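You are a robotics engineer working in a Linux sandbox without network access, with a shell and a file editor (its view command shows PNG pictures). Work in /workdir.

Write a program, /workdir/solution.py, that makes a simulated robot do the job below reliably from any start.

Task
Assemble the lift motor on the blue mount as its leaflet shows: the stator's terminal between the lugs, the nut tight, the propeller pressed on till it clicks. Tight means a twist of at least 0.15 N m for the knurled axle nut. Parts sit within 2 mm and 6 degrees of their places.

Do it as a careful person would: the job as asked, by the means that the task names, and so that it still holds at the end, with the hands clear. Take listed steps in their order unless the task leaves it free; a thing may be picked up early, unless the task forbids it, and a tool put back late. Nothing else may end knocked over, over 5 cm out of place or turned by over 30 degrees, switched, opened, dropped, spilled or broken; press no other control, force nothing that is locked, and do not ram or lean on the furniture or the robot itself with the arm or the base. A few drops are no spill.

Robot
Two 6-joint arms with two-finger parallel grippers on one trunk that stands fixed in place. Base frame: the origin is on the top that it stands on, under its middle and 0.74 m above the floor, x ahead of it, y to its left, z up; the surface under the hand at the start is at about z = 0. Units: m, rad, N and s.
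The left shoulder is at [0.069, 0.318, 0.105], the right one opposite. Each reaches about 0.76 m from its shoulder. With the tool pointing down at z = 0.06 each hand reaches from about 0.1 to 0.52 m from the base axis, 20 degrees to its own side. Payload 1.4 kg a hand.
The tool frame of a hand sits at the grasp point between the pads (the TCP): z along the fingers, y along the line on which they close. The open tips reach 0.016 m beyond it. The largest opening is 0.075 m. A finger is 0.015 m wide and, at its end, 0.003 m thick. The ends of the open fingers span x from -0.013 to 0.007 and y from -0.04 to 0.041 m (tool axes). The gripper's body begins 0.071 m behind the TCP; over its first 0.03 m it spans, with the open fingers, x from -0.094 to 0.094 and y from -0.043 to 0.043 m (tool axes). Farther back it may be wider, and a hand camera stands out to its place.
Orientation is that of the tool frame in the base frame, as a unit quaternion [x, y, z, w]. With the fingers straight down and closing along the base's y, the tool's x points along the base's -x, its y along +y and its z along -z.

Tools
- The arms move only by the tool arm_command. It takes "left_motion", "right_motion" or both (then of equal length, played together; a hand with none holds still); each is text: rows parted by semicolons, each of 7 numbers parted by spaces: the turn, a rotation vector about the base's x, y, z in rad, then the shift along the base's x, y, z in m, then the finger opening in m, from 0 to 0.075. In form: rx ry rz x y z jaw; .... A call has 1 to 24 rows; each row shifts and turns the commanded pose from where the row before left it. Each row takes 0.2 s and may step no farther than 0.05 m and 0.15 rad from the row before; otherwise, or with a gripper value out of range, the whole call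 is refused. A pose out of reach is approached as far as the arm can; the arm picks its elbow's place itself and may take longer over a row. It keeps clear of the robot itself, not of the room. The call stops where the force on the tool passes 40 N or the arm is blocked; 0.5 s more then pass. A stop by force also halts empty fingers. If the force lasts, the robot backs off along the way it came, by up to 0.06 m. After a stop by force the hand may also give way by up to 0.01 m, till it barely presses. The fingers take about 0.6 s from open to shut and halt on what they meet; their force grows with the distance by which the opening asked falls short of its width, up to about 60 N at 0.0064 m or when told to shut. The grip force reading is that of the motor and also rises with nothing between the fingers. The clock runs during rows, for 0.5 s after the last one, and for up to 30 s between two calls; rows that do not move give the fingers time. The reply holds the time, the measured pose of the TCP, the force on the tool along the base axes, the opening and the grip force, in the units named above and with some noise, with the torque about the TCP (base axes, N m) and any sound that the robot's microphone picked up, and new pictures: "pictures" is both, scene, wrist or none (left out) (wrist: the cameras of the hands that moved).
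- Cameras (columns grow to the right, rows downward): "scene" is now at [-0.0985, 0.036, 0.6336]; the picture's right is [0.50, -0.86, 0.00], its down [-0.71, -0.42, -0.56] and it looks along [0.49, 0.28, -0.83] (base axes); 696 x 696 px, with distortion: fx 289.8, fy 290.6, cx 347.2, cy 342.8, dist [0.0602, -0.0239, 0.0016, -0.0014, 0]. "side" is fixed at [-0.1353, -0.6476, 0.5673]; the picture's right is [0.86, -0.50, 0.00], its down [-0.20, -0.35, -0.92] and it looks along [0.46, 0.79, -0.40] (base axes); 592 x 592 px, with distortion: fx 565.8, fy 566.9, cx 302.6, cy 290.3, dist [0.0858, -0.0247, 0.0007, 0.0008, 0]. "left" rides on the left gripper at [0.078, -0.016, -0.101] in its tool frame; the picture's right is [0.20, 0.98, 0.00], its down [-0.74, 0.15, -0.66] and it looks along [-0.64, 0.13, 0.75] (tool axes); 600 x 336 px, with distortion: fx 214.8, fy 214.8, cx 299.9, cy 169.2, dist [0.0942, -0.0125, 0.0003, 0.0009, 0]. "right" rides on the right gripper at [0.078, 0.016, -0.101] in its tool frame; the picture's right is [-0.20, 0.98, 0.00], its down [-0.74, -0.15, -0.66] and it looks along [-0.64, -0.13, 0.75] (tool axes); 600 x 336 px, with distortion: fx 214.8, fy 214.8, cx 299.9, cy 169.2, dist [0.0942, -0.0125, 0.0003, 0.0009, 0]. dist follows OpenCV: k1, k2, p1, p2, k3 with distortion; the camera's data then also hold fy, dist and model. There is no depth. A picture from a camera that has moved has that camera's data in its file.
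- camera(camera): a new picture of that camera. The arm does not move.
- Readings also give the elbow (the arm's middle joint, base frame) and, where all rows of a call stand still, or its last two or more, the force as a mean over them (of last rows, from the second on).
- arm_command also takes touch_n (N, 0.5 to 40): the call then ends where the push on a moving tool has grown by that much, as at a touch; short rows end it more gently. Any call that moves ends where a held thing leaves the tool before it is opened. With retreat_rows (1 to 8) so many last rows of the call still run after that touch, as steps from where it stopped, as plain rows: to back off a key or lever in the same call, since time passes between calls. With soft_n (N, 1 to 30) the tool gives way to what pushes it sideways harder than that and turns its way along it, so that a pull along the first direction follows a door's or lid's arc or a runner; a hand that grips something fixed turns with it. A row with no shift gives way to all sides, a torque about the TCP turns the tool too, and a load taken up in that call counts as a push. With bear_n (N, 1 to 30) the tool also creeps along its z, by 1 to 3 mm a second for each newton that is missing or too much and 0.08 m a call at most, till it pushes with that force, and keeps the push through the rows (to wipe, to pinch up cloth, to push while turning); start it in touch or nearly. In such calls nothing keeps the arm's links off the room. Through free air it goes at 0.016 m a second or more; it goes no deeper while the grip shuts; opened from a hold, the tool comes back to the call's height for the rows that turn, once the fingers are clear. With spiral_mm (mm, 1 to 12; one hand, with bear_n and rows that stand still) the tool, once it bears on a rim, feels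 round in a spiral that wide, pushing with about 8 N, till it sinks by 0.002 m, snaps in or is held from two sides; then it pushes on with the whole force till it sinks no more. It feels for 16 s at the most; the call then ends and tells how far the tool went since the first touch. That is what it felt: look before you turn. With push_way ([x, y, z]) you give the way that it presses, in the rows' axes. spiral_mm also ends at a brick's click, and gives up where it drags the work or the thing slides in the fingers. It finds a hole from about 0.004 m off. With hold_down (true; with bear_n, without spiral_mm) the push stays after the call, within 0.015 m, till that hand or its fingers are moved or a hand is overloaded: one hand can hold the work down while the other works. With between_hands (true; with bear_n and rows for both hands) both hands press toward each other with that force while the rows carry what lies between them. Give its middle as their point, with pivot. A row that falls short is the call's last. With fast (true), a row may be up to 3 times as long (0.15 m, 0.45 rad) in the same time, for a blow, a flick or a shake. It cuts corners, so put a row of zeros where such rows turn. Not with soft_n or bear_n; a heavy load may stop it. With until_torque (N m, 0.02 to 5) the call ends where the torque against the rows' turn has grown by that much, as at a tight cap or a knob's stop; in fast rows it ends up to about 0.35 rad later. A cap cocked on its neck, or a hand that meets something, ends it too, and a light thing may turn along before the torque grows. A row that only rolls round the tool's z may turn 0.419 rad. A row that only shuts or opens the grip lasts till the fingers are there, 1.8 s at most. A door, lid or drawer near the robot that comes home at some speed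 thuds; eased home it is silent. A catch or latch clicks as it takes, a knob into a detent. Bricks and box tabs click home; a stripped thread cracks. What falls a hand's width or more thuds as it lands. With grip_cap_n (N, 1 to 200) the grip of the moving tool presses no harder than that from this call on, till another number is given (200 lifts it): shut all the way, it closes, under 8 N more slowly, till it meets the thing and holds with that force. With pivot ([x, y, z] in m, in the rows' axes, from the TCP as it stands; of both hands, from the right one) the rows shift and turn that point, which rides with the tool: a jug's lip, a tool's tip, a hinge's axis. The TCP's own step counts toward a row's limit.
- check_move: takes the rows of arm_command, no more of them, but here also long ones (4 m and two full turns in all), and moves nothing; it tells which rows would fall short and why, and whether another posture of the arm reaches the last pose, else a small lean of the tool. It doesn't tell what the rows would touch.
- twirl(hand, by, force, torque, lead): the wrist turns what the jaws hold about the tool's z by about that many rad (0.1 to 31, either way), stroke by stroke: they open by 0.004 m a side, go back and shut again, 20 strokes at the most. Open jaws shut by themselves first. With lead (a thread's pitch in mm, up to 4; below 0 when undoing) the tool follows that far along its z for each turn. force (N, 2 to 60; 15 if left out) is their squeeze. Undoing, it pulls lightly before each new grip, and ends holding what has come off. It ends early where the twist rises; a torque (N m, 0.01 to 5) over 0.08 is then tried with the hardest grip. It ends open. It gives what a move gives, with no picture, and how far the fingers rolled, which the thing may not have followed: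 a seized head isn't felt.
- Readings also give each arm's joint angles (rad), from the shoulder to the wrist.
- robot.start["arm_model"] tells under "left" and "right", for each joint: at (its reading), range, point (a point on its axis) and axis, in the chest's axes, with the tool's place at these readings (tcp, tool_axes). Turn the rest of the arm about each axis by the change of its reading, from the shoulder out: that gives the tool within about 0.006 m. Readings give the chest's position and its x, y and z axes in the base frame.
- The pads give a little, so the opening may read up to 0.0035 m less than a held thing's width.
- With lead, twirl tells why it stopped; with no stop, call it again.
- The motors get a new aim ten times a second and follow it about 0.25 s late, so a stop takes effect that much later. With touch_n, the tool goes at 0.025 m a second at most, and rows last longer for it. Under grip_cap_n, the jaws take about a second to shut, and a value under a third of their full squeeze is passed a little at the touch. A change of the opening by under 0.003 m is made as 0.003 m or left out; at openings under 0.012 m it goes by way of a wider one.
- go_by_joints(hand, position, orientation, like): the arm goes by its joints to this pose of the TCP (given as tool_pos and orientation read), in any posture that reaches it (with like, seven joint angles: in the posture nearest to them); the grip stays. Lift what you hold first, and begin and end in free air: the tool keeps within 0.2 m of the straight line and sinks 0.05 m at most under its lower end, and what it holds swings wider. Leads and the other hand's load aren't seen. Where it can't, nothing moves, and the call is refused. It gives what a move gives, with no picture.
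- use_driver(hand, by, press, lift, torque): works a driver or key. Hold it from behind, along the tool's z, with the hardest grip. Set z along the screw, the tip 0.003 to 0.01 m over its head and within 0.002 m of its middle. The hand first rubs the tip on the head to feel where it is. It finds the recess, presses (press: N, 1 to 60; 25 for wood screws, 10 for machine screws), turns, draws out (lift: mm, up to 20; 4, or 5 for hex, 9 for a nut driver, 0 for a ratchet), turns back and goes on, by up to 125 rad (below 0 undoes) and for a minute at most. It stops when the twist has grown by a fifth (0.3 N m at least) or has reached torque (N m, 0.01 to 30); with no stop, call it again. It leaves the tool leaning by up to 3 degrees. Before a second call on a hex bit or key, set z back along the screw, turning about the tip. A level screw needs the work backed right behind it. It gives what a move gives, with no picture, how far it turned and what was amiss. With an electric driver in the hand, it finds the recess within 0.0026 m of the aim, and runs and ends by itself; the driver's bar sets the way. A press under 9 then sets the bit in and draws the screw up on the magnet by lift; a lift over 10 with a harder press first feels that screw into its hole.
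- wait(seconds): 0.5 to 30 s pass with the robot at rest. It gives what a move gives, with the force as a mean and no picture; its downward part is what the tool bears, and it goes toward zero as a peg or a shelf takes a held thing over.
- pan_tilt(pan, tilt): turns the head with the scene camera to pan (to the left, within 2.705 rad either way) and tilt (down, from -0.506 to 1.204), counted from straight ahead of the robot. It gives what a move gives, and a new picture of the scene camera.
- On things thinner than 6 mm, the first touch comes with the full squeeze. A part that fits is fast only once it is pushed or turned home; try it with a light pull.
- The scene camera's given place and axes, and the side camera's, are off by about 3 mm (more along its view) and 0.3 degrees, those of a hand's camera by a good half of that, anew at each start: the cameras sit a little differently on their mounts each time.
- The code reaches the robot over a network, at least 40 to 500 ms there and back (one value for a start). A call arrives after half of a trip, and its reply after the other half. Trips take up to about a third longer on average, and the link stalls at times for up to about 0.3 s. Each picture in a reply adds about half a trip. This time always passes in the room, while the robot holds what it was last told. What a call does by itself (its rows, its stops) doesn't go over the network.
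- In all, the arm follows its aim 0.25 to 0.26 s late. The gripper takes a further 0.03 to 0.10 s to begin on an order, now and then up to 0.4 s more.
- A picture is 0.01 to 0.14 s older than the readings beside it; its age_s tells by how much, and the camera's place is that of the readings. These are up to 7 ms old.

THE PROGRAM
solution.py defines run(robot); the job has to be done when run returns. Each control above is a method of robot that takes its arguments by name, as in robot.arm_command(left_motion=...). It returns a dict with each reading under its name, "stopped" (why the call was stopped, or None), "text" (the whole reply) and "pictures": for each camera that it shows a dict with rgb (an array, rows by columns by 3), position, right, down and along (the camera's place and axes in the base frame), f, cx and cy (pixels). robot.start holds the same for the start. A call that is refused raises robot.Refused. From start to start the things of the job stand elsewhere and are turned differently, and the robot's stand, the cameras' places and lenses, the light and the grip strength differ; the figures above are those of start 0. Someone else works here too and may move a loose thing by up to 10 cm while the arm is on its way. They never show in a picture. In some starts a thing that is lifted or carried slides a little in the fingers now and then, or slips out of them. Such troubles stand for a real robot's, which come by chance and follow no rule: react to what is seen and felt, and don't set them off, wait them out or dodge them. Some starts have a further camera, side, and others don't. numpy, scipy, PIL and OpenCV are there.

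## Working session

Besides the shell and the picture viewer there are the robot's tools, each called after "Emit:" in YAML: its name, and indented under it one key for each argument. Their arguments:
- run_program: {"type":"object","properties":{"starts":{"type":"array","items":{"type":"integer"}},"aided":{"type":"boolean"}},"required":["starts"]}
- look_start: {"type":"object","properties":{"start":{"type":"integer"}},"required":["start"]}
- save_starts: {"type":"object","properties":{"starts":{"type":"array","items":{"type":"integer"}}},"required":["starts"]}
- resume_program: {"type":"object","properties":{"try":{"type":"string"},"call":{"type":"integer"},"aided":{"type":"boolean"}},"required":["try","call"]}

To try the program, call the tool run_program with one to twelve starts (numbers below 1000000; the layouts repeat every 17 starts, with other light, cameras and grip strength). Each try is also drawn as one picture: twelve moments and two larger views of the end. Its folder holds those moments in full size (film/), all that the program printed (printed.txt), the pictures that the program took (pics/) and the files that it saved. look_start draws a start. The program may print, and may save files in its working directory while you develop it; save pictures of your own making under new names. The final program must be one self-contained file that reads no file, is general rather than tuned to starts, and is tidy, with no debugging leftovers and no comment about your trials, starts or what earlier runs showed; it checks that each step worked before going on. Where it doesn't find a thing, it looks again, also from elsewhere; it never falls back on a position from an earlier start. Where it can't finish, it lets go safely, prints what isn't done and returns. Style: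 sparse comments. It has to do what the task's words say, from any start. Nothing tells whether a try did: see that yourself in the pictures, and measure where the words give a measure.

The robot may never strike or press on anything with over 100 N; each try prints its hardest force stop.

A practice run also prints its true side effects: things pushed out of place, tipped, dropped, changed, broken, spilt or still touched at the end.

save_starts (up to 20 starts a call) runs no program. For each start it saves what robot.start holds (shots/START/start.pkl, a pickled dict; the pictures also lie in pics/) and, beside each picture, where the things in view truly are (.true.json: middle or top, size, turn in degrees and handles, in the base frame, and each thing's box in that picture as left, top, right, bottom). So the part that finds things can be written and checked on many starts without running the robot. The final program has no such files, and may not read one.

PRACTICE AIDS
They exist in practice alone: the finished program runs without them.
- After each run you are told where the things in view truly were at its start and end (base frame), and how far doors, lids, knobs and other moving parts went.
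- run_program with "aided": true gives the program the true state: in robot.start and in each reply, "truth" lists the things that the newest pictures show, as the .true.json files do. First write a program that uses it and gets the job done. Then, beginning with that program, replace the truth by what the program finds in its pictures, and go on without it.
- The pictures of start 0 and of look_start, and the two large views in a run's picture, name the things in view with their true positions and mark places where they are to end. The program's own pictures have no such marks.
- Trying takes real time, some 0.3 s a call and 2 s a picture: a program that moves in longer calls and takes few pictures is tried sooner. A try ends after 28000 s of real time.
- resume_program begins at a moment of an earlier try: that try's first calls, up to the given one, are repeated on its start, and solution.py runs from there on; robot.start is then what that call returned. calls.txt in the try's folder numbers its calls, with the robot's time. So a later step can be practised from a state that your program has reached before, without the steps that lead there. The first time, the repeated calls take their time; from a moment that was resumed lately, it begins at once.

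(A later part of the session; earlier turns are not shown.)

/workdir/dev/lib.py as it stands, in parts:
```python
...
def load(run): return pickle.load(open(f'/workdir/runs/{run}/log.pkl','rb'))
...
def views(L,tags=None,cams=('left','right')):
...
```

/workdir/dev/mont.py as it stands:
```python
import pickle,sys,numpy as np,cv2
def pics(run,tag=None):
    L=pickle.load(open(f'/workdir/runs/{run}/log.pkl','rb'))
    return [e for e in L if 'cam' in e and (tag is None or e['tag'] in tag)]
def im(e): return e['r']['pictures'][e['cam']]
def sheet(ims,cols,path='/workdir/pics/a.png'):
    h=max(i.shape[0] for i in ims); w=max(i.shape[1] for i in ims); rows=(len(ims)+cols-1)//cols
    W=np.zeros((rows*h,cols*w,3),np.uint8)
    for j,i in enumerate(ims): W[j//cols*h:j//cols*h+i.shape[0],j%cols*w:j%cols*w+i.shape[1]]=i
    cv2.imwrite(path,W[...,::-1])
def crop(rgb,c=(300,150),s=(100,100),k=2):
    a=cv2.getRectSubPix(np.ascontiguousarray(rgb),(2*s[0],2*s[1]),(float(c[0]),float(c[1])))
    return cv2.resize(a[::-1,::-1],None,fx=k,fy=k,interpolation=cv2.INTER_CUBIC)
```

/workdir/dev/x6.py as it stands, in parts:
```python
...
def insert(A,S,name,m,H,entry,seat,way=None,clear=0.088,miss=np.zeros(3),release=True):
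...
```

```bash
cd /workdir/dev; cat > /tmp/a1.py <<'E'
import sys; sys.path.insert(0,'/workdir/dev')
from lib import *
L=load('045_start168')
for i in range(66,88):
    e=L[i]; r=e['r']
    T=[(np.round(t['centre'],3).tolist(),t['foot_top_z'],t['tilt']) for t in r.get('truth',[]) if 'ball' in t['name'] and t['centre'][1]>-0.05 ]
    if e['call']=='camera': print(i,e['tag'],T)
    else: print(i,e['tag'],r['clock'],r['right_tool_pos'],r['right_finger_gap'],r['right_grip_force'],r['right_ft_force'],r.get('heard'), e['kw']['right_motion'].split(';')[-1].split()[-1] if 'right_motion' in e['kw'] else '')
arms,V=views(L[:90],cams=('right',))
V=[v for v in V if v.i in (69,75,77,79,81,84)]
sheet([v.rgb for v in V],2) 
E
python /tmp/a1.py; grep -n "def sheet" -A14 mont.py
```

```text
66 bearing:sink<enter<place<<module> 92.0 [0.3728, 0.0444, 0.0811] 0.0209 50.8 [-0.2, -1.0, 0.1] None 0.000000
67 bearing:sink<enter<place<<module> 93.1 [0.3732, 0.0452, 0.0772] 0.0209 50.9 [-0.7, -0.3, 2.2] None 0.000000
68 bearing:sink<enter<place<<module> 94.3 [0.3732, 0.0455, 0.0701] 0.0209 50.8 [-0.3, 0.0, 1.2] None 0.000000
69 bearing:sight<gauge<enter<place<<module> [([0.367, 0.05, 0.062], [0.057, 0.066], 2)]
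70 bearing:carry<place 96.1 [0.3732, 0.0452, 0.0562] 0.0209 51.0 [4.1, 6.1, 0.5] None 0.000000
71 bearing:relax<release<let_go<place<<module> 97.1 [0.3727, 0.0457, 0.0533] 0.0209 51.2 [3.8, 4.1, 2.1] None 0.000000
72 bearing:grip<release<let_go<place<<module> 103.3 [0.3726, 0.046, 0.0532] 0.0235 0.0 [0.6, -0.3, 0.1] None 0.036000
73 bearing:grip<release<let_go<place<<module> 105.0 [0.3724, 0.0461, 0.0532] 0.0215 6.6 [-0.3, 0.6, 0.4] None 0.020500
74 bearing:let_go<place 106.8 [0.3724, 0.0451, 0.1098] 0.0215 7.1 [-5.4, -6.0, -3.0] None 0.020500
75 bearing:sight<examine<<module><_run_code<_run_module_as_main [([0.366, 0.049, 0.095], [0.091, 0.098], 0)]
76 bearing:travel<examine 108.4 [0.3684, 0.0404, 0.1163] 0.0215 6.4 [5.0, 6.8, 1.3] None 0.020500
77 bearing:sight<examine<<module><_run_code<_run_module_as_main [([0.362, 0.044, 0.1], [0.097, 0.104], 1)]
78 bearing:travel<examine 111.3 [0.3649, 0.0313, 0.1089] 0.0215 6.6 [-0.2, -1.0, -1.2] None 0.020500
79 bearing:sight<examine<<module><_run_code<_run_module_as_main [([0.36, 0.033, 0.093], [0.088, 0.099], 7)]
80 bearing:travel<examine 115.5 [0.348, 0.0197, 0.114] 0.0215 7.1 [3.7, 4.9, 1.6] None 0.020500
81 bearing:sight<examine<<module><_run_code<_run_module_as_main [([0.34, 0.027, 0.099], [0.094, 0.104], 7)]
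82 bearing:travel<park<use<hover<inspect 120.1 [0.3221, -0.3972, 0.1519] 0.0215 6.6 [-4.0, 1.6, -2.3] None 0.020500
83 bearing:travel<hover<inspect<find 124.1 [0.3224, -0.3975, 0.1522] 0.0215 6.8 [-3.0, 1.8, -2.2] None 
84 bearing:hover<inspect<find<<module><_run_code []
85 bearing:scene<overviews<guesses<find<<module><_run_code []
86 bearing:travel<park<use<hover<inspect 129.4 [0.3227, -0.3978, 0.1526] 0.0215 6.6 [-2.6, 2.4, -1.5] None 
87 bearing:travel<hover<inspect<find 132.7 [0.2707, -0.1121, 0.116] 0.0748 0.1 [-2.7, -3.4, -1.3] None 0.075000
6:def sheet(ims,cols,path='/workdir/pics/a.png'):
7-    h=max(i.shape[0] for i in ims); w=max(i.shape[1] for i in ims); rows=(len(ims)+cols-1)//cols
8-    W=np.zeros((rows*h,cols*w,3),np.uint8)
9-    for j,i in enumerate(ims): W[j//cols*h:j//cols*h+i.shape[0],j%cols*w:j%cols*w+i.shape[1]]=i
10-    cv2.imwrite(path,W[...,::-1])
11-def crop(rgb,c=(300,150),s=(100,100),k=2):
12-    a=cv2.getRectSubPix(np.ascontiguousarray(rgb),(2*s[0],2*s[1]),(float(c[0]),float(c[1])))
13-    return cv2.resize(a[::-1,::-1],None,fx=k,fy=k,interpolation=cv2.INTER_CUBIC)
```

```bash
cd /workdir/dev; cat p7_plan.py; cat > /tmp/k14.py <<'E'
import pickle,glob,sys,numpy as np
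for run in sys.argv[1:]:
  for d in sorted(glob.glob(f'/workdir/runs/{run}_*')):
    try: L=pickle.load(open(d+'/log.pkl','rb'))
    except Exception as x: continue
    for i,e in enumerate(L[1:-1],1):
        if 'grip<release' in e['tag'] and 'grip<release' in L[i+1]['tag']:
            s=e['side']; print(d[-12:],i,e['tag'][:40],e['r'][s+'_finger_gap'],L[i+1]['r'][s+'_finger_gap'],L[i+1]['r'][s+'_grip_force'])
E
python /tmp/k14.py 033 034 038 039 045
```

```text
class Step:
    """How a part is fitted. Heights are those of its foot above the bench.

    score, share, likeness: how well it has to match when sought, when seen close up, and after a fall.
    depth: how far below its top the fingertips go.
    entry: where it meets what guides it. release: where it is let go. seat: where it ends.
    """

    def __init__(self, shape, score, share, likeness, depth, entry, release, seat):
        self.shape, self.score, self.share, self.likeness = shape, score, share, likeness
        self.depth, self.entry, self.release, self.seat = depth, entry, release, seat
        self.top = seat + shape.height
        self.opening = min(2 * shape.radius + 0.024, OPEN)

    def grasp(self, place, R):
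        """The TCP for holding the part with the tool's axes R."""
        depth = self.depth
        if place.top[2] - self.shape.height < 0.013:
            depth = min(depth, self.shape.height - 0.0017)
        return place.top - place.axis * (depth - 0.004) - R @ [0.001, 0, 0.012]


STEPS = [
    Step(BEARING, 0.82, 0.55, 0.45, 0.008, Mount.TIP, 0.045, 0.035),
    Step(SPACER, 0.78, 0.55, 0.62, 0.008, Mount.TIP, 0.047, 0.042),
    Step(BEARING, 0.82, 0.55, 0.45, 0.008, Mount.TIP, 0.054, 0.052),
    Step(STATOR, 0.60, 0.40, 0.47, 0.013, 0.0365, 0.030, 0.030),
    Step(BELL, 0.82, 0.55, 0.60, 0.017, 0.058, 0.036, 0.0365),
    Step(NUT, 0.58, 0.35, 0.38, 0.009, Mount.TIP, 0.0668, 0.060),
    Step(PROPELLER, 0.72, 0.35, 0.58, 0.034, 0.079, 0.061, 0.059),
]
REVERSIBLE = (BEARING, SPACER, STATOR)
PITCHES = (0.03, 0.15, 0.25, 0.35, 0.47)
ROLLS = np.linspace(-1.8, 1.8, 19)


def footprint(shape, place):
    """A part as upright cylinders: x, y, radius, height."""
    cylinders = [[*place.top[:2], shape.radius, place.top[2] + 0.004]]
    if shape is PROPELLER:
        for along in np.arange(-0.125, 0.13, 0.025):
            cylinders.append([*(place.top + place.way * along)[:2], 0.016, place.top[2] - 0.02])
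    return cylinders


class Planner:
    """Chooses how the hand is turned, so that it reaches and stays clear of things."""

    def __init__(self, arm, mount, done, obstacles, chance):
        self.arm, self.mount, self.chance = arm, mount, chance
        self.obstacles = np.array([[*arm.base[:2], 0.06, 0.3], [0, 0, 0.045, 0.7]] + obstacles)
        x, y, _ = mount.centre
        self.motor = np.array([[x, y, 0.004, Mount.TIP], [x, y, Mount.FLANGE_R, 0.033],
                               [*(mount.centre - flat(mount.yaw) * 0.034)[:2], 0.012, 0.037]]
                              + [[*screw[:2], 0.005, screw[2]] for screw in mount.screws()]
                              + [[x, y, step.shape.radius, step.top] for step in done])

    def cost(self, p, R, gap, rise):
        roll = wrap(heading_of(R) - self.arm.outward(p))
        if abs(roll) > 1.9:
            return np.inf
        margin = flat(self.arm.outward(p)) * 0.006
        q = self.arm.solve(p + margin + UP * rise, R)
        if q is None or self.arm.solve(p - margin, R, q) is None:
            return np.inf
        hand = hand_points(gap)
        points = p + hand @ R.T
        if points[hand[:, 2] < -0.03, 2].min() < 0.01:
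            return np.inf
        on_motor = norm((p - self.mount.centre)[:2]) < 0.012
        cylinders = self.obstacles if on_motor else np.r_[self.obstacles, self.motor]
        beside = norm(points[:, None, :2] - cylinders[:, :2], axis=2) - cylinders[:, 2]
        room = np.maximum(beside, points[:, 2:] - cylinders[:, 3]).min(0)
        # The leaflet stands behind the work and leans away from it.
        wrist = self.arm.chain.links(q)[3][3:] + [0.05, 0, 0]
        overhang = max((np.r_[points, wrist] @ [1, 0, -0.5]).max() - self.mount.centre[0] - 0.11, 0)
        return 3 * (np.maximum(1 - room / 0.012, 0) ** 2).sum() + 30 * overhang + 0.3 * roll ** 2 + self.chance()

    def vantage(self, point, height, rolls):
        """A pose from which the camera looks down at a point."""
        options = []
        for pitch in PITCHES + (0.6,):
            for heading in self.arm.outward(point) + rolls:
                p, R = np.r_[point[:2], height] - flat(heading) * 0.03, attitude(heading, pitch)
                p[0] = min(p[0], self.mount.centre[0] + 0.1)
                options.append((2 * pitch + self.cost(p, R, OPEN, 0), p, R))
        cost, p, R = min(options, key=lambda option: option[0])
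        return (p, R) if cost < np.inf else None

    def transfer(self, step, found):
        """The tool's axes for taking the part and its heading over the axle, or None."""
        seated = Place(self.mount.centre + UP * (step.entry + step.shape.height))

        @functools.cache
        def take(heading, pitch):
            R = tilted(found.axis) @ attitude(heading, pitch)
            return self.cost(step.grasp(found, R), R, step.opening, step.depth + 0.012)

        @functools.cache
        def put(heading, pitch):
            R = attitude(heading, pitch)
            return self.cost(step.grasp(seated, R), R, step.opening, 0.012)

        lugs = self.mount.yaw + np.pi
        if step.shape is STATOR:
            pairs = [(bearing_of(found.way) + turn, lugs + turn) for turn in np.arange(12) * np.pi / 6]
        elif step.shape is PROPELLER:
            pairs = [(bearing_of(found.way) + turn + one, lugs + turn + other)
                     for turn in (-0.5, 0.5) for one in (0, np.pi) for other in (0, np.pi)]
        else:
            pairs = [(self.arm.outward(found.top) + one, self.arm.outward(seated.top) + other)
                     for one in ROLLS for other in ROLLS]
        cost, pitch, first, second = min((4 * pitch + take(first, pitch) + put(second, pitch), pitch, first, second)
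                                         for pitch in PITCHES for first, second in pairs)
        note("plan", self.arm.side, cost, pitch, wrap(first - self.arm.outward(found.top)), wrap(second - self.arm.outward(seated.top)))
        return (tilted(found.axis) @ attitude(first, pitch), second) if cost < np.inf else None

    def free_spots(self, room):
        """Bare places near the mount, where the hand has play."""
        off = np.abs(norm(BENCH - self.arm.base[:2], axis=-1) - 0.29)
        x, y = np.moveaxis(BENCH - self.mount.centre[:2], 2, 0)
        usable = (off < 0.07) & (BENCH[..., 0] > 0.16) & (norm(BENCH, axis=-1) > 0.2) & (x < 0.09) & (abs(y) < 0.3)
        score, spots = (np.minimum(room, 0.08) + 0.01 - 0.1 * off) * usable, []
        for _ in range(6):
            spots.append(np.r_[BENCH.reshape(-1, 2)[score.argmax()], 0])
            score *= norm(BENCH - spots[-1][:2], axis=-1) > 0.04
        return spots

    def overturn(self, step, middle, axis, way, room):
        """Poses for taking a tipped part across its level diameter, and for setting it down more upright."""
        shape, outward, inverted = step.shape, self.arm.outward, axis[2] < -0.8
        headings = bearing_of(axis) + np.array([0, np.pi])
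        if inverted:
            headings = outward(middle) + ROLLS[::2] if way is None else bearing_of(way) + np.array([1.57, -1.57])

        def option(point, heading, pitch):
            R = attitude(heading, pitch)
            p = point - R @ [-0.001, 0, 0.006]
            return self.cost(p, R, step.opening, 0.025), pitch, p, R

        def crowding(points, margin):
            gaps = sample(room, (points[:, 1::-1] - BENCH[0, 0, ::-1]) / CELL)
            return np.maximum(1 - gaps / margin, 0).max()

        def leaning(angle):
            """Let go at a middling lean, the top-heavy nut tumbles right over."""
            angle = abs(wrap(angle, np.pi if shape in REVERSIBLE else 2 * np.pi))
            return 6 * max(angle, 0.1) + 4 * (shape is NUT and 0.35 < angle < 0.8)

        takes, puts, pitches = [], [], np.linspace(-0.88, 0.88, 17)
        for heading in headings[np.abs(wrap(headings - outward(middle))) < 1.7]:
            for pitch in pitches:
                lean = wrap(np.arctan2(-axis @ flat(heading), axis[2]) - pitch)
                # The spinner is held on that side of the blades from which the fingers come.
                along = {NUT: 0.003, PROPELLER: 0.005 if abs(lean) < 1.7 else -0.019}.get(shape, 0)
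                cost, _, *pose = option(middle + axis * along, heading, pitch)
                takes.append((cost + 6 * (shape is PROPELLER and 1.45 < abs(lean) < 2.4), lean, pose))
        height = shape.radius if inverted else max(shape.height / 2 + 0.004, 0.011)
        for spot in self.free_spots(room):
            for heading in outward(spot) + np.array([-1.6, -1.3, 1.3, 1.6]):
                span = np.outer(np.linspace(-0.14, 0.14, 15), flat(heading + np.pi / 2)) * (shape is PROPELLER)
                crowd = 8 * crowding(spot[None], shape.radius + 0.035) + 5 * crowding(spot + span, 0.025)
                options = [option(spot + UP * height, heading, pitch) for pitch in pitches[::2]]
                # It may take a second turn, for which the hand has to lean both ways there.
                crowd += min(options[1][0] + options[-2][0], 10) * (0.5 if axis[2] < 0.5 else 0)
                for cost, pitch, p, R in options:
                    puts.append((cost + crowd + crowding(p + HAND @ R.T, 0.02), pitch, (p, R)))
        plans = [(first + second + leaning(lean + pitch), take, put)
                 for first, lean, take in takes for second, pitch, put in puts]
        cost, take, put = min(plans, key=lambda plan: plan[0], default=(np.inf, None, None))
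        note("overturn", self.arm.side, cost, *[(p, round(wrap(heading_of(R) - outward(p)), 2), round(np.arcsin(R[:, 2] @ flat(heading_of(R))), 2))[i] for p, R in ((take, put) if take else ()) for i in range(3)])
        return (take, put) if cost < np.inf else None
045_start168 72 bearing:grip<release<let_go<place<<modul 0.0235 0.0215 6.6
```

```bash
cd /workdir/dev; cat p3_vis.py p4_cal.py p5_part.py
```

```text
def tint(view, name):
    """A colour feature of the picture, white-balanced on its grey parts."""
    if "rgb" not in view.cache:
        rgb = view.rgb.astype(np.float32)
        pixels = rgb[::4, ::4].reshape(-1, 3)
        level = pixels.mean(1)
        pale = pixels[(level > np.percentile(level, 45)) & (np.ptp(pixels, axis=1) < 0.3 * level)]
        pale = pale if len(pale) > 200 else pixels
        cast = np.median(pale / pale.mean(1, keepdims=True), axis=0)
        view.cache["rgb"] = rgb / (cast * np.percentile(pale.mean(1), 30))
    if name not in view.cache:
        r, g, b = np.moveaxis(blur(view.cache["rgb"], 0.6), 2, 0)
        level = (r + g + b) / 3
        view.cache[name] = {
            "light": lambda: level,
            "dark": lambda: -np.minimum(np.max([r, g, b], axis=0), 0.9),
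            "blue": lambda: b - r,
            "red": lambda: r - (g + b) / 2,
            "yellow": lambda: (r + g) / 2 - b,
            "green": lambda: g - r,
            "brass": lambda: (g - b) / (level + 0.3),
            "any": lambda: np.log(np.dstack([r, g, b]) + 0.2) / 1.7,
        }[name]()
    return view.cache[name]


def normals(view, points, tangents, outwards):
    uv = view.project(points)
    along = view.project(points + tangents * 1e-4) - uv
    across = np.c_[along[:, 1], -along[:, 0]] / (norm(along, axis=1)[:, None] + 1e-12)
    side = (across * (view.project(points + outwards * 1e-4) - uv)).sum(1)
    return uv, across * np.where(side < 0, -1, 1)[:, None]


def contrast(image, inner, outer):
    """How far the image falls between two places; with several layers, how much it changes."""
    fall = sample(image, inner) - sample(image, outer)
    return norm(fall, axis=-1) if image.ndim == 3 else fall


def seek_edges(image, uv, across, reach):
    """The steepest fall of the image along each normal: its place and its height."""
    steps = np.arange(-reach - 1, reach + 1.01, 0.25)
    line = uv[:, None] + steps[None, :, None] * across[:, None]
    fall = contrast(image, line[:, :-8], line[:, 8:])
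    best = fall.argmax(1)
    rows, k = np.arange(len(uv)), np.clip(best, 1, fall.shape[1] - 2)
    a, b, c = fall[rows, k - 1], fall[rows, k], fall[rows, k + 1]
    offset = steps[4 + k] + 0.25 * np.clip((a - c) / np.minimum(2 * (a - 2 * b + c), -1e-9), -1, 1)
    return uv + offset[:, None] * across, np.where(best == k, b, 0)


def refine(residuals, x, prior, spread, scale, robust=True, rounds=3):
    """Gauss-Newton. Returns the estimate, the information in the data, and the residuals."""
    weight = np.diag(1 / np.asarray(spread) ** 2)
    for _ in range(rounds):
        r = residuals(x)
        J = np.array([(residuals(x + d) - r) / 1e-5 for d in np.eye(len(x)) * 1e-5]).T
        w = 1 / (1 + (r / scale) ** 2) ** 2 / (2 * scale) ** 2 if robust else np.full(len(r), scale ** -2)
        information = J.T @ (J * w[:, None])
        x = x - np.linalg.solve(information + weight, J.T @ (r * w) + weight @ (x - prior))
    return x, information, residuals(x)


class Mount:
    """The blue mount. Heights are above the bench."""
    HALF, PLATE_NEAR, PLATE_FAR = 0.050, 0.003, 0.0054
    SCREW, SCREW_TOP = 0.040, 0.01055
    FLANGE_R, FLANGE = 0.03115, 0.0301
    TIP = 0.0702

    def __init__(self, centre, yaw):
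        self.centre, self.yaw = np.array([centre[0], centre[1], 0.0]), yaw
        self.tip = self.centre + UP * self.TIP

    def outline(self, eye):
        """Points on the borders of the blue area, with the way out of it."""
        points, outwards = [], []
        for way in flat(self.yaw + np.arange(4) * np.pi / 2):
            z = self.PLATE_NEAR if (eye - self.centre) @ way > self.HALF else self.PLATE_FAR
            for s in np.linspace(-0.04, 0.04, 27):
                points.append(way * self.HALF + np.cross(UP, way) * s + UP * z)
                outwards.append(way)
        for way in flat(self.yaw + np.radians(np.arange(-148, 149, 4))):
            points.append(way * self.FLANGE_R + UP * self.FLANGE)
            outwards.append(-way)
        return np.array(points) + self.centre, np.array(outwards)

    def screws(self):
        corners = flat(self.yaw + np.pi / 4 + np.arange(4) * np.pi / 2)
        return self.centre + corners * self.SCREW * np.sqrt(2) + UP * self.SCREW_TOP

    def align(self, view, reach):
        """Turn the view so that the plate's outline lies roughly on the blue area."""
        blue = np.clip(tint(view, "blue") / (tint(view, "light") + 0.1) / 0.6, 0, 1)
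        mask = np.full(blue.shape, 0, np.float32)
        corners = self.centre + flat(self.yaw + np.pi / 4 + np.arange(4) * np.pi / 2) * self.HALF * np.sqrt(2)
        rim = np.concatenate([np.linspace(corners[i - 1], corners[i], 6) for i in range(4)]) + UP * self.PLATE_FAR
        flange = self.centre + flat(np.arange(0, 6.28, 0.2)) * self.FLANGE_R + UP * self.FLANGE
        cv2.fillPoly(mask, [view.project(rim).round().astype(np.int32)], 1.0)
        cv2.fillPoly(mask, [view.project(flange).round().astype(np.int32)], 0.0)
        padded = cv2.copyMakeBorder(blue.astype(np.float32) - 0.3, *[reach] * 4, cv2.BORDER_CONSTANT, value=0)
        dv, du = np.unravel_index(cv2.matchTemplate(padded, mask, cv2.TM_CCORR).argmax(), (2 * reach + 1,) * 2)
        uv = view.project(self.centre)
        seen, aimed = view.rays([uv + [du - reach, dv - reach], uv])
        view.R = rot(np.cross(seen / norm(seen), aimed / norm(aimed))) @ view.R

    def track(self, view, shift, turn):
        """Correct the view's pose against the mount, from a guess good to `shift` and `turn`."""
        pivot, t0, R0 = self.tip, view.t.copy(), view.R.copy()

        def place(x):
            view.R, view.t = rot(x[3:]) @ R0, pivot + x[:3] + rot(x[3:]) @ (t0 - pivot)

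        self.align(view, int(np.clip(2000 * shift + 300 * turn, 8, 60)))
        x = np.r_[0.0, 0.0, 0.0, rotvec(view.R @ R0.T)]
        x[:3] = t0 - pivot - rot(x[3:]) @ (t0 - pivot)
        blue, light = tint(view, "blue"), tint(view, "light")
        pits = blur(light, 2.0) - blur(light, 0.5)
        grid = np.stack(np.meshgrid(*[np.arange(-2, 2.01, 0.2)] * 2), -1).reshape(-1, 2)
        for reach in (10, 6, 3, 2, 1.5):
            place(x)
            points, outwards = self.outline(view.t)
            uv, across = normals(view, points, np.cross(UP, outwards), outwards)
            found, fall = seek_edges(blue, uv, across, reach)
            beyond = found + 3 * across
            good = (view.shows(uv) & (fall > 0.16) & (sample(light, beyond) > (0.5 if reach > 3 else 0.38))
                    & (np.abs(sample(blue, beyond)) < 0.2))
            heads, seen = [], []
            for screw in self.screws() if reach < 3 else []:
                near = view.project(screw) + grid
                depth = map_coordinates(pits, near.T[::-1], order=3, prefilter=False, mode="nearest")
                if view.shows(near).all() and depth.max() > 0.06 and np.abs(grid[depth.argmax()]).max() < 1.9:
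                    heads.append(screw)
                    seen.append(near[depth.argmax()])

            def residuals(x):
                place(x)
                edges = ((view.project(points[good]) - found[good]) * across[good]).sum(1)
                dots = (view.project(np.reshape(heads, (-1, 3))) - np.reshape(seen, (-1, 2))).ravel()
                return np.r_[edges, dots, dots, dots, dots]

            x, information, r = refine(residuals, x, np.zeros(6), [shift] * 3 + [turn] * 3, max(0.5, reach / 4))
        doubt = np.linalg.inv(information + np.eye(6)) + np.diag([0.0005] * 3 + [0.003] * 3) ** 2
        view.weight = np.linalg.cholesky(np.linalg.inv(doubt)).T
        view.support = int((np.abs(r[:good.sum()]) < 0.6).sum())
        view.debug = (found[good], np.reshape(seen, (-1, 2)), r)
        return view.support >= 27


def seat_camera(arm, views):
    """Where the hand camera really sits, from where it shows the open fingertips."""
    light = np.minimum(np.max([tint(view, "light") for view in views], axis=0), 1.05)
    probe = View.__new__(View)
    probe.K, probe.dist, probe.R, probe.t = views[0].K, views[0].dist, arm.lens_R, arm.lens_t
    tips = np.array([[0.006, -0.0389, 0.014], [0.006, 0.0389, 0.014]])
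    seen = []
    for uv in np.round(probe.project(tips) + [0, 6]):
        patch = cv2.resize(cv2.getRectSubPix(light, (41, 41), tuple(uv)), None, fx=5, fy=5,
                           interpolation=cv2.INTER_CUBIC)
        dark, bright = np.percentile(patch[-50:], 15), np.median(patch[:50])
        labels = cv2.connectedComponents((patch < (dark + bright) / 2).astype(np.uint8))[1]
        if bright < 1.5 * dark or not labels[-1].any():
            return False
        rows, columns = np.nonzero(labels == np.bincount(labels[-1][labels[-1] > 0]).argmax())
        seen.append(uv + (np.c_[columns, rows][:600].mean(0) - 102) / 5)

    def residuals(shift):
        probe.t = arm.lens_t + shift
        return (probe.project(tips) - seen).ravel()

    shift = least_squares(lambda x: np.r_[residuals(x) / 0.4, x / 0.003], np.zeros(3), x_scale=0.001).x
    r = residuals(shift)
    if norm(shift) > 0.009 or np.abs(r).max() > 1.5:
        return False
    arm.lens_shift = shift
    return True


class Place:
    """Where a part is: the middle of its top, its axis, and the way its terminal or blades point."""

    def __init__(self, top, axis=UP, way=None):
        self.top, self.axis, self.way = top, axis, way

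    def moved(self, p, R):
        return Place(p + R @ self.top, R @ self.axis, None if self.way is None else R @ self.way)

    def within(self, p, R):
        return self.moved(-R.T @ p, R.T)


def around(axis, angles):
    """Directions square to a nearly upright axis, by their bearings."""
    return flat(angles) @ tilted(axis).T


class Shape:
    """A turned part, known by the circles on which a colour ends.

    A circle is (colour, radius, depth below the top, +1 if the colour lies inside it or -1,
    and the arc that shows, in degrees from the side that faces the camera).
    tilt: how far it may lean where it lies. plain: its outline is too weak to tell its distance.
    """

    def __init__(self, name, radius, height, contrast, circles, tilt=0.01, plain=False):
        self.name, self.radius, self.height, self.contrast, self.circles = name, radius, height, contrast, circles
        self.tilt, self.plain = tilt, plain

    def edges(self, eye, top, axis):
        near = np.cross(np.cross(axis, eye - top), axis)
        near /= norm(near)
        for colour, radius, depth, sign, (first, last) in self.circles:
            angles = np.radians(np.linspace(first, last, max(3, int((last - first) * (radius + 0.004) * 7))))
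            angles = np.r_[angles, -angles]
            ways = np.outer(np.cos(angles), near) + np.outer(np.sin(angles), np.cross(axis, near))
            yield colour, ways * radius - axis * depth, np.cross(axis, ways), ways * sign

    def align(self, view, top, axis, reach):
        """The place, across the line of sight, where the circles match best."""
        shifts = np.stack(np.meshgrid(*[np.arange(-reach, reach + 1)] * 2), -1).reshape(-1, 1, 2)
        score, count = 0, 0
        for colour, points, tangents, outwards in self.edges(view.t, top, axis):
            uv, across = normals(view, top + points[::2], tangents[::2], outwards[::2])
            fall = contrast(tint(view, colour), uv - 1.5 * across + shifts, uv + 1.5 * across + shifts)
            score, count = score + np.arcsinh(fall / self.contrast).sum(1), count + len(uv)
        ray = view.rays(view.project(top) + shifts[score.argmax()])[0]
        return view.t + ray * ((top - view.t) @ axis) / (ray @ axis)

    def direction(self, view, top, axis, guess):
        return None

    def fit(self, view, guess, spread, tilt, reach):
        """The part's place and the share of its circles seen, from a guess good to `spread` and `tilt`."""
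        top, axis = guess.top, guess.axis
        sides = np.linalg.svd(axis[None])[2][1:]
        scale = np.linalg.cholesky(spread) if np.ndim(spread) == 2 else np.diag(spread)
        x = np.r_[np.linalg.solve(scale, self.align(view, top, axis, reach) - top), 0, 0, 0]
        for reach in (3, 2, 1.5):
            turn, rows, count = rot(x[3:5] @ sides), [], 0
            for colour, points, tangents, outwards in self.edges(view.t, top + scale @ x[:3], turn @ axis):
                uv, across = normals(view, top + scale @ x[:3] + points, tangents, outwards)
                found, fall = seek_edges(tint(view, colour), uv, across, reach)
                shown = view.shows(uv)
                rows.append(np.c_[points @ turn, found, across][shown & (fall > self.contrast / 2)])
                count += shown.sum()
            rows = np.concatenate(rows)

            def residuals(x):
                uv = view.project(top + scale @ x[:3] + rows[:, :3] @ rot(x[3:5] @ sides).T)
                return ((uv - rows[:, 3:5]) * rows[:, 5:]).sum(1) + x[5]

            x, _, r = refine(residuals, x, np.zeros(6), [1, 1, 1, tilt, tilt, 0.2], reach / 2.5)
        view.debug = (rows, r, x)
        top, axis = top + scale @ x[:3], rot(x[3:5] @ sides) @ axis
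        angle = self.direction(view, top, axis, None if guess.way is None else bearing_of(tilted(axis).T @ guess.way))
        place = Place(top, axis, None if angle is None else around(axis, angle))
        return place, (np.abs(r) < 0.6).sum() / max(count, 12)

    def locate(self, view, guess, rise, reach):
        """Like fit, for a part that lies loose and whose height is good to `rise`."""
        return self.fit(view, guess, [0.01, 0.01, rise], self.tilt, reach)


class Nut(Shape):
    RING = flat(np.linspace(0, 6, 12))

    def fit(self, view, guess, spread, tilt, reach):
        """The bell's hub has much the same outline, but a red rim."""
        found, share = super().fit(view, guess, spread, tilt, reach)
        rim = view.project(found.top + self.RING * 0.0105)
        return found, share * np.mean(sample(tint(view, "red") - 0.5 * tint(view, "light"), rim) < 0.05)

    def locate(self, view, guess, rise, reach):
        """Its steel can be as grey as what it lies on, so its dark bore counts too."""
        found, share = super().locate(view, guess, rise, reach)
        bore, top = (sample(tint(view, "light"), view.project(found.top + self.RING * r)) for r in (0.0015, 0.008))
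        return found, share + 0.5 * (0.6 - bore.mean() / (np.percentile(top, 20) + 1e-3))


class Stator(Shape):
    ANGLES = np.radians(np.arange(0, 360, 2))

    def terminal(self, view, top, axis):
        """Roughly which way the terminal points, or None if it doesn't show."""
        points = around(axis, self.ANGLES)[:, None] * np.linspace(0.031, 0.038, 4)[:, None] - axis * 0.020
        sight = view.t - top - points
        rises = np.linspace(0, 0.020, 6)[:, None, None, None]
        passes = norm(np.cross(points + sight * rises / (sight @ axis)[..., None], axis), axis=-1).min(0)
        uv = view.project(top + points)
        orange = sample(tint(view, "yellow"), uv) > 0.25 * sample(tint(view, "light"), uv) + 0.08
        share = (orange & (passes > 0.027) & view.shows(uv)).mean(1)
        window = uniform_filter1d(share, 11, mode="wrap")
        if window.max() < 0.4:
            return None
        offsets = wrap(self.ANGLES - self.ANGLES[window.argmax()])
        return self.ANGLES[window.argmax()] + np.average(offsets, weights=share * (np.abs(offsets) < 0.3))

    def direction(self, view, top, axis, guess):
        """The bearing of the tooth that carries the terminal."""
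        seen = self.terminal(view, top, axis)
        guess = guess if seen is None else seen
        if guess is None:
            return None
        points = around(axis, self.ANGLES)[:, None] * np.array([[0.022], [0.0232]]) - axis * 0.0018
        copper = sample(tint(view, "red"), view.project(top + points)).mean(1)
        copper -= uniform_filter1d(copper, 15, mode="wrap")
        facing = np.maximum(np.cos(self.ANGLES - bearing_of(view.t - top)), 0) ** 2
        return guess + wrap(np.angle((copper * facing) @ np.exp(12j * self.ANGLES)) / 12 - guess, np.pi / 6)


class Propeller(Shape):
    """Known by the dark outline of its spinner."""
    DEPTHS = np.r_[0.022 * np.linspace(0.1, 1, 30) ** 2, np.linspace(0.024, 0.034, 6)]
    RADII = 0.0186 * (1 - (1 - np.minimum(DEPTHS / 0.022, 1)) ** 2) ** 0.6
    PROFILE = np.array([RADII, DEPTHS, np.arctan(np.gradient(RADII, DEPTHS))])

    def edges(self, eye, top, axis):
        yield from super().edges(eye, top, axis)
        near = np.cross(np.cross(axis, eye - top), axis)
        radius, depth, slope = self.PROFILE
        cosine = (radius - np.tan(slope) * ((eye - top) @ axis + depth)) / norm(near)
        keep = np.tile(np.abs(cosine) < 1, 2)
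        angles = np.outer([1, -1], np.arccos(np.clip(cosine, -1, 1))).ravel()[keep, None]
        radius, depth, slope = np.tile(self.PROFILE, 2)[:, keep, None]
        ways = (np.cos(angles) * near + np.sin(angles) * np.cross(axis, near)) / norm(near)
        points, outwards = ways * radius - axis * depth, ways * np.cos(slope) + axis * np.sin(slope)
        yield "dark", points, np.cross(outwards, top + points - eye), outwards

    def direction(self, view, top, axis, guess):
        """The bearing of the blades."""
        angles = guess + np.radians(np.arange(-30, 30.1, 0.5))
        along, across = np.meshgrid(np.outer([1, -1], np.linspace(0.045, 0.125, 12)), np.linspace(-1, 1, 9))
        across = across * np.interp(np.abs(along), [0.045, 0.07, 0.13], [0.017, 0.018, 0.008])
        points = (around(axis, angles)[:, None] * along.reshape(-1, 1)
                  + around(axis, angles + np.pi / 2)[:, None] * across.reshape(-1, 1))
        uv = view.project(top - axis * 0.028 + points)
        shown = view.shows(uv)
        dark = (shown * sample(tint(view, "dark"), uv)).sum(1) - 0.9 * 10
        dark /= shown.sum(1) + 10
        if np.ptp(dark) < 0.1:
            return guess
        return np.average(angles, weights=np.maximum(dark - dark.max() + 0.2 * np.ptp(dark), 0))


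WHOLE = (5, 175)
BEARING = Shape("bearing", 0.011, 0.007, 0.12, [("red", 0.00928, 0, 1, WHOLE), ("red", 0.00583, 0.00018, -1, WHOLE)])
SPACER = Shape("spacer", 0.007, 0.010, 0.10, [("brass", 0.00665, 0, 1, (95, 175)), ("brass", 0.0064, 0.01, 1, (5, 80)),
                                              ("brass", 0.00645, 0.005, 1, (84, 90))], plain=True)
STATOR = Stator("stator", 0.025, 0.022, 0.12, [("green", 0.02014, 0.0009, 1, WHOLE), ("light", 0.0174, 0, -1, WHOLE)])
BELL = Shape("bell", 0.029, 0.028, 0.12, [("red", 0.02926, 0.005, 1, (100, 175)), ("red", 0.02914, 0.0089, 1, (5, 75)),
                                          ("red", 0.0089, 0, -1, WHOLE)], tilt=0.12)
NUT = Nut("nut", 0.013, 0.019, 0.16, [("any", 0.00385, 0, -1, WHOLE), ("any", 0.0124, 0, 1, WHOLE),
                                      ("any", 0.0124, 0.0135, 1, (5, 70))], plain=True)
PROPELLER = Propeller("propeller", 0.019, 0.040, 0.14, [("dark", 0.0187, 0.040, 1, (5, 75))])
```

```bash
cd /workdir/dev; cat /tmp/go.sh; cat rv.py; cat e19.py; cat mk.sh final.sh ed.py; cat p6_spot.py p6b_fall.py
```

```text
#!/bin/sh
# go.sh exp "settings"
cd /workdir/dev; printf "\n$2\n" > /tmp/set.py; ./mk.sh rv.py $1 /tmp/set.py


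def revive(robot, run, call):
    L = pickle.load(open(f'/workdir/runs/{run}/log.pkl', 'rb'))
    now = robot.start; robot.start = L[0]['r']
    job = Job(robot); JOB[:] = [job]; e = L[min(call + 1, len(L) - 1)]; st = e['state']
    pl = lambda p: p and Place(*p)
    for arm, a in zip(job.arms, st['arms']):
        last = [x for x in L[:call + 1] if 'left_joint angles' in x['r']][-1]['r']
        arm.read(now if 'left_joint angles' in now else last); arm.command = arm.q; arm.jaw = OPEN
        for k, v in a.items(): setattr(arm, k, v)
        for x in L[:call + 1]:
            if x.get('side') == arm.side:
                arm.command = np.array(x['r'][arm.side + '_joint angles'])[arm.chain.used] if x['r']['stopped'] else x['cmd'][-1]
                arm.jaw = float(x['kw'][arm.side + '_motion'].split()[-1])
    job.mount = Mount(*e['mount']); job.done = STEPS[:e['done']]
    job.arm = job.left if st['arm'] == 'left' else job.right
    job.pegs, job.held, job.last_seen, job.heading = st['pegs'], pl(st['held']), pl(st['last_seen']), st['heading']
    job.felt = st.get('felt', False)
    job.taken = st['taken'] and (pl(st['taken'][0]), st['taken'][1])
    return job
def run(robot):
    robot = Spy(robot); job = revive(robot, RUN, CALL); arm = job.arm
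    arm.jaw = 0
    def show(tag):
        arm.look(); r = LOG[-1]['r']
        print(tag, [(t['centre'][2], t['tilt']) for t in truth(r, 'spacer') + truth(r, 'parts board')], arm.reading('ft_force'))
    show('start')
    p, R = arm.pose()
    if TILT:
        R = rot(flat(TILT) * 0.04) @ R; arm.move(p, R, free=False); show('tilted')
    if MODE == 'wiggle':
        arm.twist_off(0.012); show('wiggled')
    else:
        path, q = [], arm.q
        for s in np.arange(1, 21) / 20:
            q = arm.lean(p + UP * 0.012 * s, rot(UP * 0.3 * np.sin(4 * np.pi * s)) @ R, q); path.append(q)
        arm.follow(path, free=False); show('twisted')
    p, R = arm.pose(); arm.move(p + UP * 0.02, R, step=0.007); show('lifted')
    dump(robot)
#!/bin/sh
cd /workdir/dev; cat p[0-9]*.py dbg.py "$@" > ../solution.py; python -m py_compile ../solution.py; rm -rf ../__pycache__
#!/bin/sh
cd /workdir/dev; cat p[0-9]*.py | grep -vE '^\s*note\(|# debug$|view\.debug' > ../solution.py; python -m py_compile ../solution.py; rm -rf ../__pycache__; awk 'length>120{print FILENAME": "FNR" long"}' ../solution.py; wc -l ../solution.py
def sub(f,a,b,n=1):
    s=open(f).read(); assert s.count(a)>=1,(f,a); assert n==0 or s.count(a)==n,(f,a,s.count(a)); open(f,'w').write(s.replace(a,b))


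CELL = 0.002
BENCH = np.stack(np.meshgrid(np.arange(-0.04, 0.66, CELL), np.arange(-0.52, 0.76, CELL), indexing="ij"), -1)
# For each part: the height at which it is sought, radii in mm, and the features' levels at those radii.
LOOKS = {
    "bearing": (0.024, [0, 7, 10, 14], {"red": [0.15, 0.35, 0.2, 0], "yellow": [0, 0.02, 0.02, 0]}),
    "spacer": (0.024, [0, 7, 11], {"red": [0.1, 0.07, 0], "yellow": [0.25, 0.2, 0]}),
    "stator": (0.028, [0, 15, 19, 23, 30], {"red": [-0.06, -0.14, 0, 0.17, 0], "yellow": [0.03, 0.14, 0.17, 0.16, 0]}),
    "bell": (0.023, [0, 8, 23, 34], {"red": [0.65, 0.95, 0.95, 0], "yellow": [-0.06, -0.11, -0.11, 0]}),
    "nut": (0.026, [0, 2, 4, 7, 12], {"pit": [0.8, 0.62, 0.15, -0.15, 0], "red": [0] * 5, "yellow": [0] * 5}),
}


def overhead(view, height):
    """Colour features on a level plane, as if seen from above. Bare bench and board read zero."""
    if height not in view.cache:
        uv = view.project(np.dstack([BENCH, np.full(BENCH.shape[:2], height)]))
        shown = view.shows(uv).astype(np.float32)
        tint(view, "light")
        r, g, b = np.moveaxis(cv2.remap(view.cache["rgb"], uv.astype(np.float32), None, cv2.INTER_LINEAR), 2, 0)
        level = (r + g + b) / 3
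        coarse = np.clip(np.where(shown, level, 1) * 100, 0, 255).astype(np.uint8)[::2, ::2]
        ground = cv2.resize(cv2.medianBlur(coarse, 25), level.shape[::-1]) / np.float32(100) + 0.1
        logs = np.log(level + 0.15)
        features = {"red": (r - g) / (level + 0.2), "yellow": (g - b) / (level + 0.2),
                    "dark": np.clip(1.6 - 2 * (level + 0.1) / ground, 0, 0.7), "pit": blur(logs, 2) - logs,
                    "hole": cv2.erode(logs, np.uint8(np.abs(np.hypot(*patch(0.01)) - 0.0075) < 0.001)) - logs}
        view.cache[height] = {name: image * shown for name, image in features.items()}
    return view.cache[height]


def match(features, template, window, floor=0.15):
    """How much each place looks like the template, from 0 to 1."""
    def spread(image, kernel):
        return cv2.filter2D(image, -1, kernel.astype(np.float32), borderType=cv2.BORDER_CONSTANT)

    power = sum((image ** 2).sum() for image in template.values())
    product = sum(spread(features[name], image) for name, image in template.items())
    energy = np.maximum(spread(sum(features[name] ** 2 for name in template), window), 0)
    return product / np.sqrt((energy + floor * power) * power)


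def patch(radius):
    """Forward and leftward distances on a square of cells."""
    n = int(radius / CELL)
    return np.mgrid[-n:n + 1, -n:n + 1] * CELL


def peaks(score, least, count=4):
    rows, columns = np.nonzero((score > least) & (score == cv2.dilate(score, np.ones((13, 13)))))
    return sorted(zip(score[rows, columns], rows, columns), reverse=True)[:count]


def spot_round(view, shape, allowed):
    radii = np.hypot(*patch(shape.radius + 0.014))
    height, marks, levels = LOOKS[shape.name]
    template = {name: np.interp(radii * 1000, marks, level) for name, level in levels.items()}
    score = match(overhead(view, height), template, radii < shape.radius + 0.014) * allowed
    if shape is NUT:
        score *= np.clip(0.5 + cv2.dilate(overhead(view, height)["hole"], np.ones((3, 3))), 0, 1)
    return [(s, Place(np.r_[BENCH[i, j], height])) for s, i, j in peaks(score, 0.4)]


def spot_propeller(view, allowed):
    dark = {"dark": cv2.resize(overhead(view, 0.012)["dark"], None, fx=0.5, fy=0.5, interpolation=cv2.INTER_AREA)}
    x, y = patch(0.08) * 2
    angles, scores = np.radians(np.arange(0, 180, 5)), []
    for angle in angles:
        along, across = np.abs(x * np.cos(angle) + y * np.sin(angle)), np.abs(y * np.cos(angle) - x * np.sin(angle))
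        width = np.interp(along, [0, 0.012, 0.022, 0.05, 0.08, 0.14], [0.02, 0.018, 0.009, 0.016, 0.014, 0.004])
        body = 0.6 * np.clip((width - across) / 0.006 + 0.5, 0, 1) * (along < 0.14)
        scores.append(match(dark, {"dark": body}, (across < 0.036) & (along < 0.16)))
    score = np.max(scores, 0) * allowed[::2, ::2]
    best = angles[np.argmax(scores, 0)]
    return [(s, Place(np.r_[BENCH[2 * i, 2 * j] + CELL / 2, 0.04], UP, flat(best[i, j])))
            for s, i, j in peaks(score, 0.4)]


def spot(view, shape, allowed):
    """Places that look like the part, best first, each with its score."""
    found = spot_propeller(view, allowed) if shape is PROPELLER else spot_round(view, shape, allowed)
    if shape in (BEARING, SPACER):
        # The stator's windings and terminal have their colours.
        stators = [place.top for score, place in spot_round(view, STATOR, allowed) if score > 0.6]
        found = [(score - 0.15 * any(norm(place.top - top) < 0.048 for top in stators), place)
                 for score, place in found]
    return sorted(found, key=lambda pair: -pair[0])


def spot_mount(view, allowed):
    """The best match of the blue plate, as (score, mount)."""
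    features = overhead(view, 0.005)
    blue = {"blue": np.clip(-features["red"] - features["yellow"], 0, 0.8) * (features["red"] < 0)}
    x, y = patch(0.09)
    best = (0, None)
    for yaw in np.radians(np.arange(-44, 46, 2)):
        reach = np.maximum(np.abs(x * np.cos(yaw) + y * np.sin(yaw)), np.abs(y * np.cos(yaw) - x * np.sin(yaw)))
        plate = np.clip((Mount.HALF - reach) / CELL + 0.5, 0, 1) * (np.hypot(x, y) > 0.04)
        score = match(blue, {"blue": 0.8 * plate}, (reach < 0.065) & (np.hypot(x, y) > 0.04)) * allowed
        if score.max() > best[0]:
            best = (score.max(), Mount(BENCH.reshape(-1, 2)[score.argmax()], yaw))
    return best


SHINE, STEEL, BLACK, HOLLOW = [(level,) * 3 for level in (1.3, 0.75, 0.28, 0.1)]
SEAL, BRASS, BORE, GLINT = (0.8, 0.35, 0.35), (0.8, 0.63, 0.27), (0.45, 0.35, 0.12), (1.6, 1.35, 0.65)
RED, COPPER, GREEN = (0.75, 0.12, 0.2), (0.8, 0.5, 0.3), (0.35, 0.5, 0.35)
# Each part from top to bottom as coloured pieces, each the hull of circles given by radius and depth in mm.
BODIES = {
    "bearing": [(BLACK, 4, 0), (STEEL, 5.8, 0), (SEAL, 9.3, 0), (STEEL, 11, 0, 11, 7), (SEAL, 9.3, 7), (STEEL, 5.8, 7),
                (BLACK, 4, 7)],
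    "spacer": [(BORE, 4.2, 0), (BRASS, 6.9, 0, 6.9, 10), (BORE, 4.2, 10)],
    "stator": [(BLACK, 17, 0), (GREEN, 20, 0), (COPPER, 25, 2, 25, 20), (GREEN, 20, 22), (BLACK, 17, 22)],
    "bell": [(STEEL, 9, 0), (RED, 14, 0, 29, 5, 29, 9), (BLACK, 29, 9, 29, 28), (RED, 24, 23)],
    "nut": [(BLACK, 3.9, 0), (SHINE, 12.6, 0), (STEEL, 12.6, 0, 12.6, 12), (SHINE, 12.6, 12),
            (STEEL, 6.3, 12, 6.3, 19), (BLACK, 3.9, 19)],
    "propeller": [(BLACK, 1, 0, 10, 4, 15, 9, 18, 16, 18.7, 22, 18.7, 40), (HOLLOW, 15.5, 40)],
}


AXES = [flat(angle) * np.sin(tilt) + UP * np.cos(tilt)
        for tilt, count in ((0, 1), (0.45, 8), (np.pi / 2, 18), (1.9, 14), (2.7, 8), (np.pi, 1))
        for angle in np.arange(count) * 2 * np.pi / count]


def bench_colours(view, known):
    """The bench from above. What this view doesn't show stays as it was known."""
    uv = view.project(np.dstack([BENCH, np.full(BENCH.shape[:2], 0.012)]))
    colours = cv2.remap(tint(view, "any"), uv.astype(np.float32), None, cv2.INTER_LINEAR)
    return np.where(view.shows(uv)[..., None], colours, known)


def relief(colours, radius):
    """How much a thing of this radius stands out from its surroundings. NaN where the bench is unseen."""
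    seen = np.isfinite(colours).astype(np.float32)
    inner, outer = (blur(np.nan_to_num(colours), sigma) / (blur(seen, sigma) + 1e-3)
                    for sigma in np.array([0.33, 1.5]) * radius / CELL)
    return norm(inner - outer + 0 * colours, axis=-1)


def free_room(colours):
    """How far each place is from anything but bare bench."""
    return cv2.distanceTransform(np.uint8(relief(colours, 0.012) < 0.06), cv2.DIST_L2, 5) * CELL


def spot_neighbours(colours):
    """The wooden boards that carry other people's parts, as upright cylinders."""
    r, g, b = np.moveaxis(np.nan_to_num(colours), 2, 0)
    wood = np.uint8((r - g > 0.04) & (g - b > 0.08) & (r - g < 1.5 * (g - b)))
    _, labels, sizes, _ = cv2.connectedComponentsWithStats(cv2.dilate(wood, np.ones((3, 3))))
    for label in np.flatnonzero(sizes[1:, cv2.CC_STAT_AREA] * CELL ** 2 > 0.004) + 1:
        cv2.fillConvexPoly(wood, cv2.convexHull(cv2.findNonZero(np.uint8(labels == label))), 2)
    inside = cv2.erode(wood, np.ones((17, 17)))[::10, ::10] == 2
    return [[x, y, 0.02, 0.07] for x, y in BENCH[::10, ::10][inside]]


def novelty(before, now, shape):
    """How clearly something of the part's size has turned up at each place."""
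    new = np.nan_to_num(np.fmin(relief(now - before, shape.radius), relief(now, shape.radius)))
    return blur(new, shape.radius / CELL / 3)


def spot_changes(new, near):
    """The likeliest places for a part that fell near a point."""
    score = new / (1 + (norm(BENCH - near[:2], axis=-1) / 0.15) ** 2)
    return [Place(np.r_[BENCH[i, j], 0.022]) for _, i, j in peaks(score, 0.05, 12)]


def traits(rgb):
    """Edges, whichever side is the brighter, and colours."""
    dx, dy = (cv2.Sobel(np.log(rgb + 0.15), -1, *order, scale=0.125) for order in ((1, 0), (0, 1)))
    strength = (dx * dx + dy * dy).mean(2) + 0.01
    r, g, b = np.moveaxis(rgb, 2, 0)
    level = (r + g + b) / 3
    return {"square": blur((dx * dx - dy * dy).mean(2) / strength, 1),
            "oblique": blur((2 * dx * dy).mean(2) / strength, 1),
            "red": 1.5 * (r - g) / (level + 0.2), "yellow": 1.5 * (g - b) / (level + 0.2),
            "dark": np.maximum(0.7 - 1.3 * level, 0)}


def paint(view, shape, middle, axis, half):
    """A small picture of the part, centred on its middle."""
    picture = np.ones((2 * half + 1, 2 * half + 1, 3), np.float32)
    ring = flat(np.linspace(0, 6.1, 24)) @ np.linalg.svd(axis[None])[2][[1, 2, 0]]
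    top, corner = middle + axis * shape.height / 2, view.project(middle) - half
    for colour, *circles in BODIES[shape.name][::-1 if (view.t - middle) @ axis > 0 else 1]:
        radii, depths = np.reshape(circles, (-1, 2, 1, 1)).swapaxes(0, 1) / 1000
        uv = view.project(top + ring * radii - axis * depths).reshape(-1, 2) - corner
        cv2.fillConvexPoly(picture, cv2.convexHull((uv * 16).astype(np.int32)), colour, shift=4)
    sight = (view.t - middle) / norm(view.t - middle)
    if shape in (NUT, SPACER):
        # Glints run along the side.
        ways = ring[::2][ring[::2] @ sight > 0.1] if shape is NUT else [ring[(ring @ (sight + UP / 2)).argmax()]]
        for way in ways:
            ends = top + way * (shape.radius - 0.001) - np.outer([0.001, min(0.011, shape.height - 0.001)], axis)
            ends = (view.project(ends) - corner).round().astype(int).tolist()
            cv2.line(picture, *ends, SHINE if shape is NUT else GLINT)
    return picture


def match_pose(views, shape, middle, axes, reach):
    """The likeliest pose near a place, as (score, middle, axis)."""
    steps = np.linspace(-reach, reach, 29)
    grid = middle + np.stack(np.meshgrid(steps, steps, np.linspace(-0.008, 0.008, 9)), -1).reshape(-1, 3)
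    # A part is likelier to stand or lie than to lean.
    scores = np.outer([-0.02 * np.sqrt(abs(axis[2]) * norm(axis[:2]) * 2) for axis in axes], np.ones(len(grid)))
    for view in views:
        scale = 1.2 * view.K[0, 0] / max((middle - view.t) @ view.R[:, 2], 0.1)
        half = int(scale * np.hypot(shape.radius, shape.height / 2)) + 5
        wide, centre = half + int(scale * (reach + 0.008)), view.project(middle)
        seen = traits(blur(cv2.getRectSubPix(tint(view, "rgb"), (2 * wide + 1,) * 2, tuple(centre)), 0.8))
        uv = view.project(grid) - centre + wide
        for score, axis in zip(scores, axes):
            picture = paint(view, shape, middle, axis, half)
            window = cv2.dilate(np.uint8(picture[..., 1] != 1), np.ones((7, 7)))
            fit = match(seen, traits(blur(picture, 1.0)), window)
            score += sample(0.7 * cv2.dilate(fit, np.ones((3, 3))) + 0.3 * fit, uv) / len(views)
    i, j = np.unravel_index(scores.argmax(), scores.shape)
    return scores[i, j], grid[j], axes[i]


def how_it_lies(views, shape, middle):
    """The pose of a part that may have tipped over, as (score, middle, axis, the line of its blades)."""
    if shape is PROPELLER:
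        # It can only roll round its blades.
        seen = [pair for view in views for pair in spot(view, shape, norm(BENCH - middle[:2], axis=-1) < 0.05)]
        if not seen:
            return 0, middle, UP, None
        way = max(seen, key=lambda pair: pair[0])[1].way
        axes = [rot(way * angle) @ UP for angle in np.radians(np.arange(0, 360, 10))]
        return *match_pose(views, shape, middle, axes, 0.028), way
    _, middle, axis = match_pose(views, shape, middle, AXES, 0.028)
    sides, turns = np.linalg.svd(axis[None])[2][1:], np.linspace(-0.26, 0.26, 5)
    axes = AXES[:1] + [rot([a, b] @ sides) @ axis for a in turns for b in turns]
    return *match_pose(views, shape, middle, axes, 0.01), None
```

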